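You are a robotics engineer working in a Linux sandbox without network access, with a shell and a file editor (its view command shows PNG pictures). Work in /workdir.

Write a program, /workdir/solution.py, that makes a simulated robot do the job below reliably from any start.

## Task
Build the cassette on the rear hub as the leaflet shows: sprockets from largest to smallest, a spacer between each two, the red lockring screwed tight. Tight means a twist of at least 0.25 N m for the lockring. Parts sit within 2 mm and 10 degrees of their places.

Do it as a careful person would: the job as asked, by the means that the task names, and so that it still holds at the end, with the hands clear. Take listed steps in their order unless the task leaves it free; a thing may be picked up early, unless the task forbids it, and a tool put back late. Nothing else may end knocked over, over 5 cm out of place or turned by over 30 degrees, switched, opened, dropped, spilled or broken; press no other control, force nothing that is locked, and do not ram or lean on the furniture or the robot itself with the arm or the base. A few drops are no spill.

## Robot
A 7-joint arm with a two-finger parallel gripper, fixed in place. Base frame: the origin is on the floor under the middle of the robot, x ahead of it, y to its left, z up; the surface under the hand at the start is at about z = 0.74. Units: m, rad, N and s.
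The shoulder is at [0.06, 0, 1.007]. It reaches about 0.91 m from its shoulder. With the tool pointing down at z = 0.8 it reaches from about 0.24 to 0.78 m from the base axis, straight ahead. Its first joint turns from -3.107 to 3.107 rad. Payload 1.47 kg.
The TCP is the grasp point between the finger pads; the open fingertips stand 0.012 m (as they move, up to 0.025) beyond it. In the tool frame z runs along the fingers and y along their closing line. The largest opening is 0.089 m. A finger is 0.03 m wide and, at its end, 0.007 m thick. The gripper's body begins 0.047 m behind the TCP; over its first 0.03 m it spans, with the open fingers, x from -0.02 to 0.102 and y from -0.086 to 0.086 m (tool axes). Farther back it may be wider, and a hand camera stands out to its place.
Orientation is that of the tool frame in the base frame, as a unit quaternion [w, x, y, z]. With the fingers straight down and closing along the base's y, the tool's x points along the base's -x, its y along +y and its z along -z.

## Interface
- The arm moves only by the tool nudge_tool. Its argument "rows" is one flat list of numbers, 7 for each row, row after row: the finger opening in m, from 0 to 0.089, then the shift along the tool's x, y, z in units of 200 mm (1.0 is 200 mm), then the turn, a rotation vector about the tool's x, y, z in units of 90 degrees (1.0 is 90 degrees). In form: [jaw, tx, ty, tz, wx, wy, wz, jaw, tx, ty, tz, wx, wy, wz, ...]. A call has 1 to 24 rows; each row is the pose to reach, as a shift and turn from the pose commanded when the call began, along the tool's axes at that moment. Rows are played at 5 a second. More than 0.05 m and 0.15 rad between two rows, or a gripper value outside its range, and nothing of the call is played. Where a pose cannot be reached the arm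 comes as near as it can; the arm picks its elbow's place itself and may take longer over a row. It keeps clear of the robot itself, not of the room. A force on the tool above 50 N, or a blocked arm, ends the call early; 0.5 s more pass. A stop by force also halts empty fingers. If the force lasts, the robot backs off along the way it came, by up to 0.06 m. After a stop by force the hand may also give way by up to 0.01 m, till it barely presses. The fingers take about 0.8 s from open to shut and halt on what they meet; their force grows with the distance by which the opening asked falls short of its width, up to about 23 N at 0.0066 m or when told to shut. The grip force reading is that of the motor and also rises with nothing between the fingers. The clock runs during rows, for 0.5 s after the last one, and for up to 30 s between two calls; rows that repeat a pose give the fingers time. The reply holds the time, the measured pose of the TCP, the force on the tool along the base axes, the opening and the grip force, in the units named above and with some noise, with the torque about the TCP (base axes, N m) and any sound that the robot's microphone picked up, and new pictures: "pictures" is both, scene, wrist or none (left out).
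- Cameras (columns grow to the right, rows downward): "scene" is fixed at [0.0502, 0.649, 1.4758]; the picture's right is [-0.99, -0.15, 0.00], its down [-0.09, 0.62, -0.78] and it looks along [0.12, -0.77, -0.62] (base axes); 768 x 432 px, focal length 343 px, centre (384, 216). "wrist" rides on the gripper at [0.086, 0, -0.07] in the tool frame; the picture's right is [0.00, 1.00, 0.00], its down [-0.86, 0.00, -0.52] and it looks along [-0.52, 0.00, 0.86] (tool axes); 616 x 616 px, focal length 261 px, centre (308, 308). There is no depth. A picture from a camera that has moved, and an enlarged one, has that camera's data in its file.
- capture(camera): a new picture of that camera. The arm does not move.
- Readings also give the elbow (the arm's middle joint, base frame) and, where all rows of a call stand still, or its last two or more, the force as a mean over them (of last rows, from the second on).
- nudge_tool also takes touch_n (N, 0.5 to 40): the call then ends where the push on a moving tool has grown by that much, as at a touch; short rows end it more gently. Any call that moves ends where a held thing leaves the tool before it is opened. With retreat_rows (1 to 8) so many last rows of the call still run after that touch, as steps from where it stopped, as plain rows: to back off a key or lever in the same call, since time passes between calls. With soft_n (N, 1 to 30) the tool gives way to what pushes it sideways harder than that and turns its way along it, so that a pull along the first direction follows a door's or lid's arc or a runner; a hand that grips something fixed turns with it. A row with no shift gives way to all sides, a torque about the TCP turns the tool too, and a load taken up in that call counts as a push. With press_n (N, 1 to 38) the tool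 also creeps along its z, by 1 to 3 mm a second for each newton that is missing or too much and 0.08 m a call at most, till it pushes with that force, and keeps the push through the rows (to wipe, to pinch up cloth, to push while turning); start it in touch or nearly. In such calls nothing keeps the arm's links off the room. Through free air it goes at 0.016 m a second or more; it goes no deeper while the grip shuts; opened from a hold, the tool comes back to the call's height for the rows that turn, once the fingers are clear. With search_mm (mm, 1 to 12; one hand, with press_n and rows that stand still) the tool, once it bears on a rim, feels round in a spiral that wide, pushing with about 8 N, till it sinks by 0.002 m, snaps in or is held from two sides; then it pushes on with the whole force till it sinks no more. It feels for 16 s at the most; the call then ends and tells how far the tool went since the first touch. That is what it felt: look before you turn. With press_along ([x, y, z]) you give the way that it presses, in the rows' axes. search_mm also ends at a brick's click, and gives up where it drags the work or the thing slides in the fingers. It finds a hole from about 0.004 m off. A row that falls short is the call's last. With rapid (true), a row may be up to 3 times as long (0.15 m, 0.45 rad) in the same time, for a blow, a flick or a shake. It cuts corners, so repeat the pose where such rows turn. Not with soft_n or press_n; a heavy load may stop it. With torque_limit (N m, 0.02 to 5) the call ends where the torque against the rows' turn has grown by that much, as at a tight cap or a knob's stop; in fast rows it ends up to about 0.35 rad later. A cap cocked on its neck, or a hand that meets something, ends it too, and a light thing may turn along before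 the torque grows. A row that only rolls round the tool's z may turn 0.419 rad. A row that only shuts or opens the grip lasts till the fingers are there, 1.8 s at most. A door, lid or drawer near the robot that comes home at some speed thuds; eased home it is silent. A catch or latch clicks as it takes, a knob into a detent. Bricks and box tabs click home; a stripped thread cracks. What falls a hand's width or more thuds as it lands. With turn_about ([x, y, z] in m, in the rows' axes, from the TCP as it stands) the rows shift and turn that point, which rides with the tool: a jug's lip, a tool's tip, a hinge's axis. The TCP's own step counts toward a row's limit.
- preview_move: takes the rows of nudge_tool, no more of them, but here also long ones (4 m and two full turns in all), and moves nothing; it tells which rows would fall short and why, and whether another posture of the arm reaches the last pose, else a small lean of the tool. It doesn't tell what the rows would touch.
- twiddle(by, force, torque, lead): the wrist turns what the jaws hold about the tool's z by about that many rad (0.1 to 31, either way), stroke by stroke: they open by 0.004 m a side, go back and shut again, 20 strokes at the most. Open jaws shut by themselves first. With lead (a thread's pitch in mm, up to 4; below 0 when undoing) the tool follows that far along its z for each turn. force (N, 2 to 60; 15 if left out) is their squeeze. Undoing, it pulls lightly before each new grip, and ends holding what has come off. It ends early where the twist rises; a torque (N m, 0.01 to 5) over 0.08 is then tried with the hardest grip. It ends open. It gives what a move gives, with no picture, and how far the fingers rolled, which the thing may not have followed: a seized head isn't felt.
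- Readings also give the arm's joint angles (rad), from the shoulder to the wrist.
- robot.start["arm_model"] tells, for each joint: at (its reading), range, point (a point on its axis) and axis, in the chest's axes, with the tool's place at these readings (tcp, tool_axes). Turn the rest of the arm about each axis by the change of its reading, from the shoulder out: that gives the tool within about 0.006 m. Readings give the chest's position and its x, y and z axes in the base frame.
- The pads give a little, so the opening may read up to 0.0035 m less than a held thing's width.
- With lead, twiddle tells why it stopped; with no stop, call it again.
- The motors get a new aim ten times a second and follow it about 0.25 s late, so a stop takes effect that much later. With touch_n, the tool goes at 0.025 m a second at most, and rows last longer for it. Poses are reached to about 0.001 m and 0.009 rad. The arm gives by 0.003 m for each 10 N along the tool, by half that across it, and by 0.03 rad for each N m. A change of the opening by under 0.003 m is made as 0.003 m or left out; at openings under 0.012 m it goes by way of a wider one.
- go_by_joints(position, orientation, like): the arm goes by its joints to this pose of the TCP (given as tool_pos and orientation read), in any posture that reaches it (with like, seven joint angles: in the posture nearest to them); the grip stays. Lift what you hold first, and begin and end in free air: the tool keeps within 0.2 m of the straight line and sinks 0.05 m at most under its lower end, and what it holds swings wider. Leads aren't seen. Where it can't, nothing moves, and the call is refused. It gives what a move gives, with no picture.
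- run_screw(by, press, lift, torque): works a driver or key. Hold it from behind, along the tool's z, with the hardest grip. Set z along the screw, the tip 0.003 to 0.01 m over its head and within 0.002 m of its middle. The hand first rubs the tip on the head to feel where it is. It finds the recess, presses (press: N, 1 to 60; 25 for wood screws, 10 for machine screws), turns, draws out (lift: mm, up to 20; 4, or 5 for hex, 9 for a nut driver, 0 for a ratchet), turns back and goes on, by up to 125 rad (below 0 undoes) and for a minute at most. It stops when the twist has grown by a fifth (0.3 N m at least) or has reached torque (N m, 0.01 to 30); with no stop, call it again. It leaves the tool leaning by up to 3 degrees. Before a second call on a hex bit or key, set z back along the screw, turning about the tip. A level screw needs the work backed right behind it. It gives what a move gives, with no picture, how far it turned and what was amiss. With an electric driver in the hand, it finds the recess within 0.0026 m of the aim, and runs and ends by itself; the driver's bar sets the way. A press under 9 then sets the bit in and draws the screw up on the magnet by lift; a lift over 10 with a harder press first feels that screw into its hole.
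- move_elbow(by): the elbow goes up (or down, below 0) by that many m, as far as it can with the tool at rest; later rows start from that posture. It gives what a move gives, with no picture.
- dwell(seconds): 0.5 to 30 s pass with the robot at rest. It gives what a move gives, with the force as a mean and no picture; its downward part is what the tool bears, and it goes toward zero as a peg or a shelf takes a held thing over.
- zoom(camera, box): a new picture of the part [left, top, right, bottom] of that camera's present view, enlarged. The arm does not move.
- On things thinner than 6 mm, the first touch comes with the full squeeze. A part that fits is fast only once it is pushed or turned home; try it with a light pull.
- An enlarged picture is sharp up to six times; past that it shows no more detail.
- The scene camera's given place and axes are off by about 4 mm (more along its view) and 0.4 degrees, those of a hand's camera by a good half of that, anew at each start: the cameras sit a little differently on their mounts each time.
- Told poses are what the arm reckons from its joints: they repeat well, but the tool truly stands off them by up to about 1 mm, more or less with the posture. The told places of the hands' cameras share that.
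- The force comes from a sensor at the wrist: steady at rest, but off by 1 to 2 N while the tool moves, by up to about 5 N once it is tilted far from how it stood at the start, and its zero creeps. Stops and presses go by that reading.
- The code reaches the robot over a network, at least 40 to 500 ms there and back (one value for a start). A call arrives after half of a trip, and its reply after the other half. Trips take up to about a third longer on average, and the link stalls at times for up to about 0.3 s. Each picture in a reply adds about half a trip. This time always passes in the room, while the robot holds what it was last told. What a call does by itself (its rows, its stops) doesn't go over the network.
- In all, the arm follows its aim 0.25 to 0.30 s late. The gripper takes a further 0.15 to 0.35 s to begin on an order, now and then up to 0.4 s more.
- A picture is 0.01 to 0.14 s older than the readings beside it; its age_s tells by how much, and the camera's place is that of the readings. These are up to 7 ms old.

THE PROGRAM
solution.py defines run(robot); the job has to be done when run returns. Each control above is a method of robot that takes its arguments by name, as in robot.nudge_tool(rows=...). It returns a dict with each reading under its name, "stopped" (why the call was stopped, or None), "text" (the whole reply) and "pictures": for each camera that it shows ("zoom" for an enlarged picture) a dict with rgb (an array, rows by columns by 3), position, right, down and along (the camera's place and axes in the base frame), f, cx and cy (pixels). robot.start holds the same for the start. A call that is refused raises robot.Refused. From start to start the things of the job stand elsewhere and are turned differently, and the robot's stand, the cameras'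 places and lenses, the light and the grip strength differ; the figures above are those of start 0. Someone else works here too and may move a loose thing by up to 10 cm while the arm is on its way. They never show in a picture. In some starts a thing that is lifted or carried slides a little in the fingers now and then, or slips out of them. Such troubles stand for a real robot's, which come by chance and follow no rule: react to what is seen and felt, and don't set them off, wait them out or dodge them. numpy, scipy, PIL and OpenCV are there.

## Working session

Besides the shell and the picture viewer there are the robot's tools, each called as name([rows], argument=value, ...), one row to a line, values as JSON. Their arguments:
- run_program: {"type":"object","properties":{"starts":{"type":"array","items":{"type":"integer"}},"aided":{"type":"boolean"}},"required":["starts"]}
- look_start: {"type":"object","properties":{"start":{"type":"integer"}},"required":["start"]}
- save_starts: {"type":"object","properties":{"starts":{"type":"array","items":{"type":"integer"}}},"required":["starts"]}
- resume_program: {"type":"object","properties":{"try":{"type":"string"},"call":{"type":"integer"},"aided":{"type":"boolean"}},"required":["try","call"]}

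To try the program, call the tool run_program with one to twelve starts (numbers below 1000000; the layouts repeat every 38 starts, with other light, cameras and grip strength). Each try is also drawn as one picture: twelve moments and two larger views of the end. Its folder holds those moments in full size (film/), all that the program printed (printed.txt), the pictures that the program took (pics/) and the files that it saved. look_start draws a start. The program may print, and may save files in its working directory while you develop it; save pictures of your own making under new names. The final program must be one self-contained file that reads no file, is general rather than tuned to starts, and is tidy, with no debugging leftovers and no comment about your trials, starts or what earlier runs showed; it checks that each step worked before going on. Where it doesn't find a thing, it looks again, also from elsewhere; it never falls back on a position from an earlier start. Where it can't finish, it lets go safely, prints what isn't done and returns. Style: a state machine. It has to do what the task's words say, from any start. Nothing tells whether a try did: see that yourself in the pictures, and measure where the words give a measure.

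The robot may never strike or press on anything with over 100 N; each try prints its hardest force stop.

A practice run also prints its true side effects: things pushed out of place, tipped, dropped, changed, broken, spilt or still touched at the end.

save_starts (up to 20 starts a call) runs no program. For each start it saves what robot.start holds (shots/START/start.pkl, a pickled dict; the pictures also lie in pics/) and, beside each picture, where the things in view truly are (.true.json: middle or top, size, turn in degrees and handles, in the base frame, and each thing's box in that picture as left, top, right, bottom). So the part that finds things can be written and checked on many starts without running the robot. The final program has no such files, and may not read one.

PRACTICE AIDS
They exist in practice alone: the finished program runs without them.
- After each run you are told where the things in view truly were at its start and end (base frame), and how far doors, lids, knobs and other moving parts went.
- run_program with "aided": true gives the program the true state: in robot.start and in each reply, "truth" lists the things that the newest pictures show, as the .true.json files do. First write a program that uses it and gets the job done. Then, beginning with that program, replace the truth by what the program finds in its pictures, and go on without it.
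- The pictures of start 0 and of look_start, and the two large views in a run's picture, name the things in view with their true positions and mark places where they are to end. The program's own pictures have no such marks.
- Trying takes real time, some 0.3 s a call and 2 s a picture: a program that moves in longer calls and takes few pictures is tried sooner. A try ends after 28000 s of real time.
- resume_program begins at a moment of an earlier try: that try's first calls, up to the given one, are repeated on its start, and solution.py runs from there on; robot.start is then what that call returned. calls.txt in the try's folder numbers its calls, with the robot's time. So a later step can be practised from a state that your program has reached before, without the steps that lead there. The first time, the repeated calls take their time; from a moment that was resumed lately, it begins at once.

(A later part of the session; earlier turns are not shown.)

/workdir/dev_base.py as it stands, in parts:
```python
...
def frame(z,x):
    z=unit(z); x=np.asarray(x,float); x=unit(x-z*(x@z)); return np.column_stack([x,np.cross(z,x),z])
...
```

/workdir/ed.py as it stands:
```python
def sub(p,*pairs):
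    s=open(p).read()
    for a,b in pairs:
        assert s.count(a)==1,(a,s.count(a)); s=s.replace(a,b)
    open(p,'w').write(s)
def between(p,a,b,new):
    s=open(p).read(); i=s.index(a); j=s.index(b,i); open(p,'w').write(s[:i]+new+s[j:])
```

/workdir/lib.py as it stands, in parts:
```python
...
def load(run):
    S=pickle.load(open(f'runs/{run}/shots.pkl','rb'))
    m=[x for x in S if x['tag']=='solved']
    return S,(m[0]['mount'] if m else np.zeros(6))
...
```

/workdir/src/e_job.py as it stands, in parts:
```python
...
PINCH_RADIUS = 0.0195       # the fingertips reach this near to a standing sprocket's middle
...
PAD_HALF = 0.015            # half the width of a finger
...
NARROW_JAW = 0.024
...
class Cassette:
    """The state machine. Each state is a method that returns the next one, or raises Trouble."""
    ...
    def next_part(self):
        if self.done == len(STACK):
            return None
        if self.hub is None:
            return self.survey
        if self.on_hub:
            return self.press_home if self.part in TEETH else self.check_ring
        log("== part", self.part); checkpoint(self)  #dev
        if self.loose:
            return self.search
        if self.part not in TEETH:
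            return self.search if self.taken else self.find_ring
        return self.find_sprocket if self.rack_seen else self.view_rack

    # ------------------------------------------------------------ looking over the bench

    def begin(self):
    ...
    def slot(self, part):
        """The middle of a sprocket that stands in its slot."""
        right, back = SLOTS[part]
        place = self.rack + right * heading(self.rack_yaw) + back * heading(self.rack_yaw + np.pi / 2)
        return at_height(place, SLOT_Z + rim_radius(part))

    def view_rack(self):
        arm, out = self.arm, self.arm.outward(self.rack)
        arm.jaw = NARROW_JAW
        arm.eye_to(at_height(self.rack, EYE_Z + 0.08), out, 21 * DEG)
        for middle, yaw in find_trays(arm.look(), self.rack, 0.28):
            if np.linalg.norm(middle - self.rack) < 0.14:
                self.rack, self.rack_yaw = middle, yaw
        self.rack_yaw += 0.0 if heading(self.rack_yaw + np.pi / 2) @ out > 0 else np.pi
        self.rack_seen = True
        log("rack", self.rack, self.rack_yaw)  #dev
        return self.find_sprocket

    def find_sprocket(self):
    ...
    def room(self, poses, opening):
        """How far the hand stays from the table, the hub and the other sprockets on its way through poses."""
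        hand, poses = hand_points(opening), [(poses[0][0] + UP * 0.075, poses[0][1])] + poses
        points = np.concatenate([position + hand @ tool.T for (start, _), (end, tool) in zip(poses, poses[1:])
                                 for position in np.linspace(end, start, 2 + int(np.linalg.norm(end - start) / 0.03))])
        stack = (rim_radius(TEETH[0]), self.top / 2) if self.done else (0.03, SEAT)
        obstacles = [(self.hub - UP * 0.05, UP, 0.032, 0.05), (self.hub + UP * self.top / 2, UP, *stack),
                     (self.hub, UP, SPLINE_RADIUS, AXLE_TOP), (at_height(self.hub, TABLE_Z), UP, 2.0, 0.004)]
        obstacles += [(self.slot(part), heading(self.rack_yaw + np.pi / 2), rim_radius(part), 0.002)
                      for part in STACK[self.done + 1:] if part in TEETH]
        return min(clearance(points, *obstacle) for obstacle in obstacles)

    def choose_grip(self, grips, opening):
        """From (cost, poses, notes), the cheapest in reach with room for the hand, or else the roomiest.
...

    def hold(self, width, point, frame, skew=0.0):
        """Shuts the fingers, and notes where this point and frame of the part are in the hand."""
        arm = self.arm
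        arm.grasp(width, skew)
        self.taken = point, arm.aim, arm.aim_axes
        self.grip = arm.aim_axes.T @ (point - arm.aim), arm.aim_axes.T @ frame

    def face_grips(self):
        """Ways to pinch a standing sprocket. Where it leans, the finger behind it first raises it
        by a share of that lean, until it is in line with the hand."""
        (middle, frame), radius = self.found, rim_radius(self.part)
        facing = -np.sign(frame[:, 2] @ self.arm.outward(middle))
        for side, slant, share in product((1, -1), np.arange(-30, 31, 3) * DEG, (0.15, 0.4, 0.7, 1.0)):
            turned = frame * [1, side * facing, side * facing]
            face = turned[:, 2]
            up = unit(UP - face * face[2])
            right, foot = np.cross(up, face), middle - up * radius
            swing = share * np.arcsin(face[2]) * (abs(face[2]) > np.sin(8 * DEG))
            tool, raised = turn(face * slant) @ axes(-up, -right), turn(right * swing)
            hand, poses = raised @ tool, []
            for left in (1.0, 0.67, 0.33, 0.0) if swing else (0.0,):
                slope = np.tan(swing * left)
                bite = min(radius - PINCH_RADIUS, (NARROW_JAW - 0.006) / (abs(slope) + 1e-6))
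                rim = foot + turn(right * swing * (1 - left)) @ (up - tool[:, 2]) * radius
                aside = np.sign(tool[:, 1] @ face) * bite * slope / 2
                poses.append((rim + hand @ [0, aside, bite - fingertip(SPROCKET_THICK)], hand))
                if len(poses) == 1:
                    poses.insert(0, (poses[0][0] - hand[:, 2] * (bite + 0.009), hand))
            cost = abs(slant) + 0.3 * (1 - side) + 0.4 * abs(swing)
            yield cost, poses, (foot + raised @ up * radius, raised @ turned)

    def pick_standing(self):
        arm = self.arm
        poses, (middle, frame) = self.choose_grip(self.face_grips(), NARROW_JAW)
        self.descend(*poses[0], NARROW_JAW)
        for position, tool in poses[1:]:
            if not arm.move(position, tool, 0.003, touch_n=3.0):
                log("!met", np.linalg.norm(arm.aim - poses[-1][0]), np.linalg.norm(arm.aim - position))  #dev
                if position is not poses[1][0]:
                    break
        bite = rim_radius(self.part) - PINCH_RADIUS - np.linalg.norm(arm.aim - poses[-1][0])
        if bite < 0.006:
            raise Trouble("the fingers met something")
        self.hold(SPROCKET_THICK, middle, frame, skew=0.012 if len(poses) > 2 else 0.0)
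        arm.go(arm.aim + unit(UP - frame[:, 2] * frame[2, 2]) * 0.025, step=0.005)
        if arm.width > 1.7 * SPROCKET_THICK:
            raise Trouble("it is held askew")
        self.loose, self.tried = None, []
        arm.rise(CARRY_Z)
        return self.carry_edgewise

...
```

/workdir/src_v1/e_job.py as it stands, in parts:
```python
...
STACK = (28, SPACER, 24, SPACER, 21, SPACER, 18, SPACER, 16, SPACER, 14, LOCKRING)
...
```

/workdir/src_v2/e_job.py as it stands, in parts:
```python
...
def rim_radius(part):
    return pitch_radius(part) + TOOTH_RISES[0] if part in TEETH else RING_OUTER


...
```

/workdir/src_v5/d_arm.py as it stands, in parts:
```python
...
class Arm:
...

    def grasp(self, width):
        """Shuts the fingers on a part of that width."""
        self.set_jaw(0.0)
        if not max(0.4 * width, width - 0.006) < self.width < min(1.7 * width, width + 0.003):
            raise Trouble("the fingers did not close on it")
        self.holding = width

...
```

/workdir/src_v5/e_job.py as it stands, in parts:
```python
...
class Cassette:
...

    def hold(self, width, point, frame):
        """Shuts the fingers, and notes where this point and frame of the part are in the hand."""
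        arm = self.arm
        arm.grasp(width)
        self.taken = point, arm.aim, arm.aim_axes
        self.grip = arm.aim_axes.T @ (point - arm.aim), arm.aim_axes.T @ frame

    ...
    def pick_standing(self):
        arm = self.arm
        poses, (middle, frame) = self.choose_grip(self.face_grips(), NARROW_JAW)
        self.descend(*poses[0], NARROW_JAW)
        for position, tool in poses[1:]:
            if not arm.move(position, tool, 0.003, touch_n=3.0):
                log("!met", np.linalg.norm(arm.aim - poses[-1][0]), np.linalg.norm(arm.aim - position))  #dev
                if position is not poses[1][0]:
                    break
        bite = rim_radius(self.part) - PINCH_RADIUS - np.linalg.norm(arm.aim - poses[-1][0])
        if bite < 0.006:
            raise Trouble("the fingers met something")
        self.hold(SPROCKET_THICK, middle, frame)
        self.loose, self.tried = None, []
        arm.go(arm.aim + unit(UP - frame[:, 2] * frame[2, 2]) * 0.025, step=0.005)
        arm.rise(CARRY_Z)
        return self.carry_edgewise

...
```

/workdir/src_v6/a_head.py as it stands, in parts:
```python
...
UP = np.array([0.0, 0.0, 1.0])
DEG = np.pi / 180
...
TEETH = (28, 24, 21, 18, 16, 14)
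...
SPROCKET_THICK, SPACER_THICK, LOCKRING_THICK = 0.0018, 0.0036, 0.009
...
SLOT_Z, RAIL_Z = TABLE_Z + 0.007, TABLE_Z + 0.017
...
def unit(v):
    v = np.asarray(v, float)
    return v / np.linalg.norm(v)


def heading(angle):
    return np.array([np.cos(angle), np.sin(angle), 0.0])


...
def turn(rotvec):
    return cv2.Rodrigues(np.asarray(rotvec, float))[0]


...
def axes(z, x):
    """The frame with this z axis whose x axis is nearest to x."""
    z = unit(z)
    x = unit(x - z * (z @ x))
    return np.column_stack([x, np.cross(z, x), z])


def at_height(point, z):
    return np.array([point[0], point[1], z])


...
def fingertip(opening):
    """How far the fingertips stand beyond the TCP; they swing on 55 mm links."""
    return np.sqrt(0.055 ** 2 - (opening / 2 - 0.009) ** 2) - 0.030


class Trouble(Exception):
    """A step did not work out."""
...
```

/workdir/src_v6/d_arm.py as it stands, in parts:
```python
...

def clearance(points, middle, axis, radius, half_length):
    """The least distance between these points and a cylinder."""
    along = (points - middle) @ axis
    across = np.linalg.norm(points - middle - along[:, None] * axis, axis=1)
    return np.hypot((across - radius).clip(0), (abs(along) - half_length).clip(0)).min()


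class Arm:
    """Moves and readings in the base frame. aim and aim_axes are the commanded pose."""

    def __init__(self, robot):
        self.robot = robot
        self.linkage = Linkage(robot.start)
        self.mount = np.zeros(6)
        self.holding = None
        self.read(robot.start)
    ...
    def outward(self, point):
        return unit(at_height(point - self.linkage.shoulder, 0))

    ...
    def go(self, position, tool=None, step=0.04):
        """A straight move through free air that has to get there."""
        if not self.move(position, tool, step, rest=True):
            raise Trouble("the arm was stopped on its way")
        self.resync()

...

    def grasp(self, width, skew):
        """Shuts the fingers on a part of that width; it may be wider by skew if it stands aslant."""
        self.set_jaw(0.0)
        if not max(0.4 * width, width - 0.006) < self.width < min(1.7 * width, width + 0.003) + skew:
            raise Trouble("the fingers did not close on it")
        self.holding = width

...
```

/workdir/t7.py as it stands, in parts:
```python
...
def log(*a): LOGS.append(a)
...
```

View /workdir/v/snaps.png

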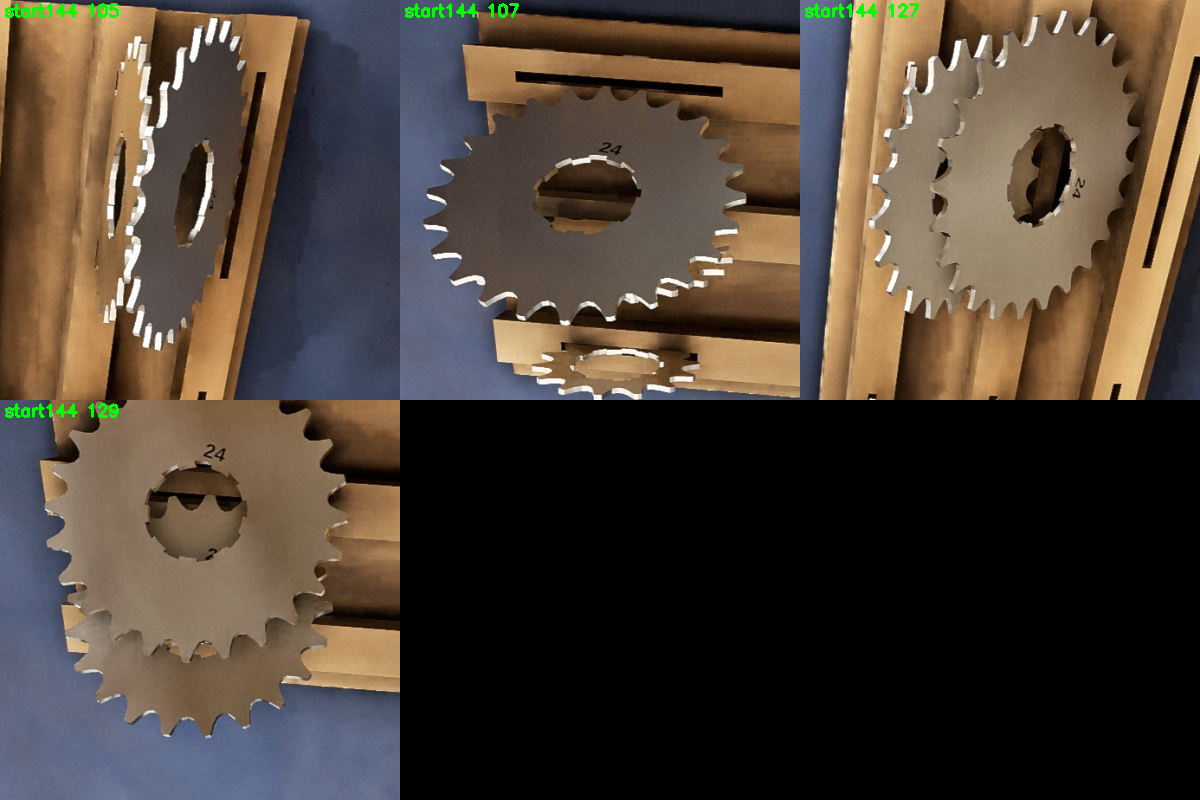

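```bash
cd /workdir; python3 - <<'EOF'
from ed import *
p='src/e_job.py'
sub(p,('''        self.hold(SPROCKET_THICK, middle, frame, skew=0.012 if len(poses) > 2 else 0.0)
        arm.go(arm.aim + unit(UP - frame[:, 2] * frame[2, 2]) * 0.025, step=0.005)
        if arm.width > 1.7 * SPROCKET_THICK:
            raise Trouble("it is held askew")
        self.loose, self.tried = None, []
''','''        self.hold(SPROCKET_THICK, middle, frame)
        self.loose, self.tried = None, []
        arm.go(arm.aim + unit(UP - frame[:, 2] * frame[2, 2]) * 0.025, step=0.005)
'''),
('''    def hold(self, width, point, frame, skew=0.0):''','''    def hold(self, width, point, frame):'''),
("        arm.grasp(width, skew)\n","        arm.grasp(width)\n"),
('''        bite = rim_radius(self.part) - PINCH_RADIUS - np.linalg.norm(arm.aim - poses[-1][0])
        if bite < 0.006:
''','''        tips = arm.aim + arm.aim_axes[:, 2] * fingertip(SPROCKET_THICK)
        if np.linalg.norm(tips - middle) > rim_radius(self.part) - 0.006:
'''),
('''        obstacles += [(self.slot(part), heading(self.rack_yaw + np.pi / 2), rim_radius(part), 0.002)
                      for part in STACK[self.done + 1:] if part in TEETH]
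        return min(clearance(points, *obstacle) for obstacle in obstacles)
''','''        return min(distances(points, *obstacle).min() for obstacle in obstacles + self.waiting(0.002))

    def waiting(self, half_length):
        """The other sprockets that stand in the rack, as cylinders."""
        return [(self.slot(part), heading(self.rack_yaw + np.pi / 2), rim_radius(part), half_length)
                for part in STACK[self.done + 1:] if part in TEETH]
'''),
('''        if self.loose:
            return self.search
        if self.part not in TEETH:
            return self.search if self.taken else self.find_ring
        return self.find_sprocket if self.rack_seen else self.view_rack
''','''        if self.part not in TEETH:
            return self.search if self.loose or self.taken else self.find_ring
        if not self.rack_seen:
            return self.view_rack
        return self.search if self.loose else self.find_sprocket
'''),
('''        log("rack", self.rack, self.rack_yaw)  #dev
        return self.find_sprocket
''','''        log("rack", self.rack, self.rack_yaw)  #dev
        return self.next_part
'''))
between(p,"    def face_grips(self):","    def pick_standing(",'''    def deepest_bite(self, rim, hand, slope):
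        """The place, in the hand's axes, to which the fingertips can pass a point of the rim without
        wedging on the sprocket's slope or getting another sprocket between them."""
        most = min(rim_radius(self.part) - PINCH_RADIUS, (NARROW_JAW - 0.006) / (abs(slope) + 1e-6))
        bites = np.outer(np.linspace(0, most, 50), [0, slope / 2, 1])
        tips = np.mgrid[-PAD_HALF:PAD_HALF:5j, -0.019:0.019:7j, 0:0:1j].reshape(3, -1).T
        points = rim + (bites[:, None] + tips) @ hand.T
        free = np.ones(len(bites), bool)
        for other in self.waiting(0.005):
            free &= distances(points, *other).min(1) > 0.0012
        return bites[np.cumprod(free)[1:].sum()]

    def face_grips(self):
        """Ways to pinch a standing sprocket. Where it leans, the finger behind it first raises it
        by a share of that lean, until it is in line with the hand."""
        (middle, frame), radius = self.found, rim_radius(self.part)
        facing = -np.sign(frame[:, 2] @ self.arm.outward(middle))
        leaning = abs(frame[2, 2]) > np.sin(8 * DEG)
        for side, slant, share in product((1, -1), np.arange(-30, 31, 3) * DEG,
                                          (0.15, 0.4, 0.7, 1.0) if leaning else (0.0,)):
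            turned = frame * [1, side * facing, side * facing]
            face = turned[:, 2]
            up = unit(UP - face * face[2])
            right, foot = np.cross(up, face), middle - up * radius
            swing = share * np.arcsin(face[2])
            tool, raised = turn(face * slant) @ axes(-up, -right), turn(right * swing)
            hand, poses, depths = raised @ tool, [], []
            for left in np.linspace(swing, 0, 1 + int(abs(swing) / 0.07)):
                rim = foot + turn(right * (swing - left)) @ (up - tool[:, 2]) * radius
                bite = self.deepest_bite(rim, hand, np.tan(abs(left)) * np.sign(tool[:, 1] @ face))
                poses.append((rim + hand @ (bite - UP * fingertip(SPROCKET_THICK)), hand))
                depths.append(bite[2])
            if min(depths) > 0.004 and depths[-1] > 0.9 * (radius - PINCH_RADIUS):
                cost = abs(slant) + 0.3 * (1 - side) + 0.4 * abs(swing) + 60 * max(0.0, 0.01 - min(depths))
                ready = poses[0][0] - hand[:, 2] * (depths[0] + 0.009), hand
                yield cost, [ready] + poses, (foot + raised @ up * radius, raised @ turned)

''')
p='src/d_arm.py'
sub(p,('''    def grasp(self, width, skew):
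        """Shuts the fingers on a part of that width; it may be wider by skew if it stands aslant."""''','''    def grasp(self, width):
        """Shuts the fingers on a part of that width."""'''),
("width + 0.003) + skew:","width + 0.003):"))
between(p,"def clearance(","class Arm",'''def distances(points, middle, axis, radius, half_length):
    """How far these points are from a cylinder."""
    along = (points - middle) @ axis
    across = np.linalg.norm(points - middle - along[..., None] * axis, axis=-1)
    return np.hypot((across - radius).clip(0), (abs(along) - half_length).clip(0))


''')
EOF
cat > t16.py <<'EOF'
# leaning sprockets: is there a grip?
from lib import *
st=pickle.load(open('runs/055_start144/states.pkl','rb')); s=st[sorted(st)[1]]; s=dict(s)
class R: start=s.pop('start')
J=Cassette(R); s.pop('mount'); J.__dict__.update(s); log=lambda *a:None
back=heading(J.rack_yaw+np.pi/2)
for done,front in ((0,18),(2,21),(4,14),(6,16)):
  J.done=done; r=rim_radius(J.part)
  for dy,z in ((0.0,.762),(-.006,.762),(.006,.762),(-.015,.75)):
    foot=at_height(J.slot(J.part)+back*dy,z); top=at_height(J.slot(front),SLOT_Z+2*rim_radius(front)); up=unit(top-foot); over=2*r-np.linalg.norm(top-foot)
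    J.found=foot+up*r,axes(np.cross(heading(J.rack_yaw),up),up); J.tried=[]; t=time.time()
    try:
        poses,(m,F)=J.choose_grip(J.face_grips(),NARROW_JAW); tips=[p+h[:,2]*fingertip(.0018) for p,h in poses]
        print(J.part,'lean %.0f over %.0f'%(np.arccos(up[2])/DEG,over*1e3),'hand %.0f'%(np.arccos(-poses[0][1][2,2])/DEG),'tips over top',np.round([(q-top)[2]*1e3 for q in tips]),'back',np.round([(q-top)@back*1e3 for q in tips]),'%.1fs'%(time.time()-t))
    except Trouble as e: print(J.part,'lean %.0f over %.0f'%(np.arccos(up[2])/DEG,over*1e3),e)
EOF
python3 t16.py; python3 t7.py 2>&1 | grep -ci fail
```

```text
0Traceback (most recent call last):
  File "/workdir/t16.py", line 13, in <module>
    poses,(m,F)=J.choose_grip(J.face_grips(),NARROW_JAW); tips=[p+h[:,2]*fingertip(.0018) for p,h in poses]
                ~~~~~~~~~~~~~^^^^^^^^^^^^^^^^^^^^^^^^^^^
  File "<string>", line 1098, in choose_grip
NameError: name 'log' is not defined
```

```bash
cd /workdir && ls && wc -l src/*.py && cat build.py && cat lib.py && cat t16.py
```

```text
build.py
cases
cases_old
dev2.py
dev_base.py
ed.py
exp.py
geo.py
good_035.py
hubfit0.py
hubfit1.py
kin.py
kin_body.py
lib.py
loose.py
mont.py
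pics
rep.py
rep2.py
runs
shots
snaps.py
solution.py
src
src_v1
src_v2
src_v3
src_v4
src_v5
src_v6
start0
t10.py
t11.py
t12.py
t13.py
t14.py
t15.py
t16.py
t2.py
t3.py
t4.py
t5.py
t6.py
t7.py
t8.py
t9.py
t_col.py
v
  128 src/a_head.py
  116 src/b_view.py
   73 src/c1_hub.py
  229 src/c2_parts.py
  236 src/d_arm.py
   52 src/dev.py
    6 src/dev_hooks.py
   45 src/dev_inject.py
  768 src/e_job.py
   10 src/z_run.py
 1663 total
import sys,glob
# build.py exp  -> src pieces + dev + exp.py ; build.py final -> only src pieces
mode=sys.argv[1] if len(sys.argv)>1 else 'exp'
parts=sorted(p for p in glob.glob('src/*.py') if 'dev' not in p)
if mode=='exp': parts=[p for p in parts if not p.startswith('src/z')]+['src/dev.py',sys.argv[2] if len(sys.argv)>2 else 'exp.py','src/dev_hooks.py']
elif mode=='inj': parts=parts+['src/dev.py','src/dev_inject.py','src/dev_hooks.py']
elif mode=='dev': parts=parts+['src/dev.py','src/dev_hooks.py']
txt=''.join(open(p).read() for p in parts)
if mode=='final': txt=''.join(l for l in txt.splitlines(True) if not l.rstrip().endswith('#dev'))
open('solution.py','w').write(txt.rstrip()+'\n')
compile(txt,'solution.py','exec'); print(mode,len(txt.splitlines()),'lines')
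import pickle,glob,sys,time
exec(''.join(open(p).read() for p in sorted(glob.glob('/workdir/src/*.py')) if 'dev' not in p and not p.startswith('/workdir/src/z')))
from mont import mont
np.set_printoptions(precision=4,suppress=True,linewidth=170)
def load(run):
    S=pickle.load(open(f'runs/{run}/shots.pkl','rb'))
    m=[x for x in S if x['tag']=='solved']
    return S,(m[0]['mount'] if m else np.zeros(6))
def rectv(v,c,ex,ey,hx,hy,res):
    X,Y=np.meshgrid(np.arange(-hx,hx,res),np.arange(hy,-hy,-res))
    return np.clip(v.warp(c+X[...,None]*ex+Y[...,None]*ey),0,255).astype(np.uint8)[...,::-1].copy()
def bgr(v): return v.picture['rgb'][...,::-1].copy()
def dots(im,px,col=(0,255,0),r=1):
    for p in np.reshape(px,(-1,2)): cv2.circle(im,(int((p[0]-.5)*16),int((p[1]-.5)*16)),int(r*16),col,-1,cv2.LINE_AA,4)
    return im
# leaning sprockets: is there a grip?
from lib import *
st=pickle.load(open('runs/055_start144/states.pkl','rb')); s=st[sorted(st)[1]]; s=dict(s)
class R: start=s.pop('start')
J=Cassette(R); s.pop('mount'); J.__dict__.update(s); log=lambda *a:None
back=heading(J.rack_yaw+np.pi/2)
for done,front in ((0,18),(2,21),(4,14),(6,16)):
  J.done=done; r=rim_radius(J.part)
  for dy,z in ((0.0,.762),(-.006,.762),(.006,.762),(-.015,.75)):
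    foot=at_height(J.slot(J.part)+back*dy,z); top=at_height(J.slot(front),SLOT_Z+2*rim_radius(front)); up=unit(top-foot); over=2*r-np.linalg.norm(top-foot)
    J.found=foot+up*r,axes(np.cross(heading(J.rack_yaw),up),up); J.tried=[]; t=time.time()
    try:
        poses,(m,F)=J.choose_grip(J.face_grips(),NARROW_JAW); tips=[p+h[:,2]*fingertip(.0018) for p,h in poses]
        print(J.part,'lean %.0f over %.0f'%(np.arccos(up[2])/DEG,over*1e3),'hand %.0f'%(np.arccos(-poses[0][1][2,2])/DEG),'tips over top',np.round([(q-top)[2]*1e3 for q in tips]),'back',np.round([(q-top)@back*1e3 for q in tips]),'%.1fs'%(time.time()-t))
    except Trouble as e: print(J.part,'lean %.0f over %.0f'%(np.arccos(up[2])/DEG,over*1e3),e)
```

```bash
cd /workdir && cat src/a_head.py src/b_view.py
```

```text
"""Builds a bicycle cassette on an upright rear hub.

Sprockets are pinched by their faces out of the rack, turned level (number up)
and lowered onto the splines by feel. Spacers and the lockring are taken by
their rims from above. Each part is pressed home and its height is checked
before the next one is fetched. Units: m, rad, N.
"""
from contextlib import suppress
from itertools import product

import cv2
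import numpy as np
from scipy.ndimage import map_coordinates
from scipy.optimize import least_squares
from scipy.spatial.transform import Rotation

UP = np.array([0.0, 0.0, 1.0])
DEG = np.pi / 180
TABLE_Z = 0.74
TRAVEL_Z = 0.975            # height of the TCP at which the fingers clear everything
EYE_Z = 1.05                # height of the hand camera for close looks

# The hand camera in tool axes, and the right half of the hand's outline in its picture, in focal lengths.
CAMERA_AT = np.array([0.086, 0.0, -0.07])
CAMERA_AXES = np.array([[0.0, -0.855, -0.519], [1.0, 0.0, 0.0], [0.0, -0.519, 0.855]])
HAND_OUTLINE = np.array([(0.19, 0.07), (0.26, 0.35), (0.39, 0.39), (0.55, 0.59), (1.3, 0.85), (1.3, 1.3)])

# The hub; heights are counted from the top of its upper flange.
FLANGE_Z = TABLE_Z + 0.112
HOLE_COUNT, HOLE_CIRCLE = 18, 0.025
SPLINE_PITCH, SPLINE_RADIUS, SPLINE_HALF = 40 * DEG, 0.0173, 6.7 * DEG
SEAT, SPLINE_TOP, THREAD_TOP, AXLE_TOP = 0.006, 0.0353, 0.041, 0.053
AXLE_RADIUS, AXLE_LEVEL = 0.005, 0.049

# The parts. A sprocket goes by its number of teeth.
TEETH = (28, 24, 21, 18, 16, 14)
SPACER, LOCKRING = "spacer", "lockring"
STACK = (28, SPACER, 24, SPACER, 21, SPACER, 18, SPACER, 16, SPACER, 14, LOCKRING)
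SPROCKET_THICK, SPACER_THICK, LOCKRING_THICK = 0.0018, 0.0036, 0.009
RING_OUTER, CHAIN_PITCH = 0.021, 0.0127
TOOTH_SHARES = np.array([0.075, 0.18, 0.30, 0.40, 0.5])          # of a pitch, from a tooth's middle
TOOTH_RISES = np.array([2.8, 0.0, -2.6, -3.7, -4.0]) / 1000      # over the pitch circle
BORE_ANGLES = np.array([-10, 0, 10, 10.3, 20, 29.7]) * DEG       # the bore's corners over one spline
BORE_RADII = np.repeat([0.0166, 0.0177], 3)

# The trays. A sprocket's slot lies so far to the right of and behind the rack's middle.
TRAY_SIZE, TRAY_TOP = (0.25, 0.14), TABLE_Z + 0.024
SLOTS = {28: (0.0625, 0.049), 24: (-0.0625, 0.049), 21: (-0.0625, 0.0),
         18: (0.0625, 0.0), 16: (0.0625, -0.049), 14: (-0.0625, -0.049)}
SLOT_Z, RAIL_Z = TABLE_Z + 0.007, TABLE_Z + 0.017


# ---------------------------------------------------------------- geometry

def unit(v):
    v = np.asarray(v, float)
    return v / np.linalg.norm(v)


def heading(angle):
    return np.array([np.cos(angle), np.sin(angle), 0.0])


def bearing(v):
    return float(np.arctan2(v[1], v[0]))


def turn(rotvec):
    return cv2.Rodrigues(np.asarray(rotvec, float))[0]


def turn_of(matrix):
    return Rotation.from_matrix(matrix).as_rotvec()


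def axes(z, x):
    """The frame with this z axis whose x axis is nearest to x."""
    z = unit(z)
    x = unit(x - z * (z @ x))
    return np.column_stack([x, np.cross(z, x), z])


def at_height(point, z):
    return np.array([point[0], point[1], z])


def wrap(angle, period=2 * np.pi):
    return (angle + period / 2) % period - period / 2


def pitch_radius(teeth):
    return CHAIN_PITCH / (2 * np.sin(np.pi / teeth))


def rim_radius(part):
    return pitch_radius(part) + TOOTH_RISES[0] if part in TEETH else RING_OUTER


def bore_radius(part):
    return {SPACER: 0.0177, LOCKRING: 0.0165}.get(part, 0.0169)


def thickness(part):
    return {SPACER: SPACER_THICK, LOCKRING: LOCKRING_THICK}.get(part, SPROCKET_THICK)


def overreach(part):
    """How far the fingertips reach under a part that is held by its edges."""
    return 0.004 if part == SPACER else 0.002


def name_of(part):
    return f"{part}-tooth sprocket" if part in TEETH else part


def fingertip(opening):
    """How far the fingertips stand beyond the TCP; they swing on 55 mm links."""
    return np.sqrt(0.055 ** 2 - (opening / 2 - 0.009) ** 2) - 0.030


class Trouble(Exception):
    """A step did not work out."""


class OutOfReach(Trouble):
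    """The arm has no good posture for a pose."""


# ---------------------------------------------------------------- pictures

class View:
    """A picture with its camera; mount is a correction (shift, turn) in the camera's axes."""

    def __init__(self, picture, mount=np.zeros(6)):
        self.picture = picture
        self.rgb = picture["rgb"].astype(np.float32)
        self.focal = picture["f"]
        self.centre = np.array([picture["cx"], picture["cy"]])
        self.set_mount(mount)

    def set_mount(self, mount):
        told = np.column_stack([self.picture[k] for k in ("right", "down", "along")])
        self.eye = self.picture["position"] + told @ mount[:3]
        self.axes = told @ turn(mount[3:])

    def pixel(self, points):
        local = (points - self.eye) @ self.axes
        return self.centre + self.focal * local[..., :2] / np.maximum(local[..., 2:], 1e-3)

    def on_level(self, pixels, z):
        """Where the rays through these pixels meet the height z."""
        rays = np.c_[(pixels - self.centre) / self.focal, np.ones(len(pixels))] @ self.axes.T
        return self.eye + rays * ((z - self.eye[2]) / rays[:, 2:])

    def sample(self, image, points):
        pixels = self.pixel(points) - 0.5
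        return map_coordinates(image, [pixels[..., 1], pixels[..., 0]], order=1, mode="nearest")

    def warp(self, points):
        pixels = (self.pixel(points) - 0.5).astype(np.float32)
        return cv2.remap(self.rgb, pixels[..., 0], pixels[..., 1], cv2.INTER_LINEAR)


class Plan:
    """What a view shows of a level plane, as seen from straight above."""

    def __init__(self, view, middle, half, step):
        self.step = step
        line = np.arange(-round(half / step), round(half / step) + 1) * step
        self.points = middle + np.stack(np.broadcast_arrays(line[None], line[:, None], 0.0), -1)
        self.rgb = view.warp(self.points)
        self.seen = self.rgb.sum(-1) > 0
        red, green, blue = np.log(self.rgb + 6).transpose(2, 0, 1)
        self.light, self.warmth = np.log(self.rgb.mean(-1) + 6), red - blue
        self.red = ramp(red - green, 0.55, 0.8)
        self.wood = ramp(self.warmth, 0.25, 0.45) * (1 - self.red)
        self.table = ramp(-self.warmth, 0.03, 0.13)

    def black(self):
        """Where it is darker and greyer than the wood in view."""
        wood = self.wood >= min(0.5, self.wood.max())
        grey = ramp(-abs(self.warmth / max(0.6, np.median(self.warmth[wood])) - 0.15), -0.65, -0.25)
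        dark = ramp(np.median(self.light[wood]) - self.light, 0.3, 0.9)
        return (grey + dark) / 2 * (1 - self.red) * self.seen

    def offsets(self, reach):
        """The x and y of the cells of a kernel of that reach."""
        line = np.arange(-int(reach / self.step) - 1, int(reach / self.step) + 2) * self.step
        return np.meshgrid(line, line)

    def point(self, column, row):
        return self.points[0, 0] + np.array([column, row, 0.0]) * self.step


def ramp(values, low, high):
    return np.clip((values - low) / (high - low), 0, 1).astype(np.float32)


def mean_under(image, kernel):
    kernel = kernel.astype(np.float32)
    return cv2.filter2D(image, -1, kernel / kernel.sum(), borderType=cv2.BORDER_CONSTANT)


def peaks(score, apart, count):
    """The highest separate peaks as (value, column, row)."""
    score, found = score.copy(), []
    for _ in range(count):
        _, value, _, (column, row) = cv2.minMaxLoc(score)
        found.append((value, column, row))
        cv2.circle(score, (column, row), int(apart), -1e6, -1)
    return found


def find_trays(view, middle, half):
    """Wooden rectangles on the table as (middle, direction of the long side), best first."""
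    plan = Plan(view, at_height(middle, TABLE_Z + 0.01), half, 0.004)
    x, y = plan.offsets(0.17)
    inside, around = plan.wood - plan.table, plan.table - plan.wood
    yaws = np.arange(0, 180, 3) * DEG
    scores = []
    for yaw in yaws:
        out = np.maximum(abs(x * np.cos(yaw) + y * np.sin(yaw)) - TRAY_SIZE[0] / 2,
                         abs(y * np.cos(yaw) - x * np.sin(yaw)) - TRAY_SIZE[1] / 2)
        within, beside = mean_under(inside, out < 0), mean_under(around, (out > 0) & (out < 0.02))
        scores.append(np.where(np.minimum(within, beside + 0.3) > 0.4, within + beside, 0))
    scores = np.array(scores)
    return [(plan.point(column, row), yaws[scores[:, row, column].argmax()])
            for value, column, row in peaks(scores.max(0), 0.14 / plan.step, 2) if value > 0]


def find_red_feet(view, middle, half):
    """Red patches on the table that could be the hub's foot, the likeliest first."""
    plan = Plan(view, at_height(middle, TABLE_Z + 0.01), half, 0.002)
    radius = np.hypot(*plan.offsets(0.08))
    score = mean_under(plan.red, radius < 0.06) * mean_under(plan.table, abs(radius - 0.07) < 0.01)
    feet = []
    for value, column, row in peaks(score, 0.08 / plan.step, 3):
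        near = np.linalg.norm(plan.points - plan.point(column, row), axis=-1) < 0.075
        patch = plan.points[near & (plan.red > 0.5)]
        if value > 0.01 and len(patch):
            feet.append(patch.mean(0))
    return feet
```

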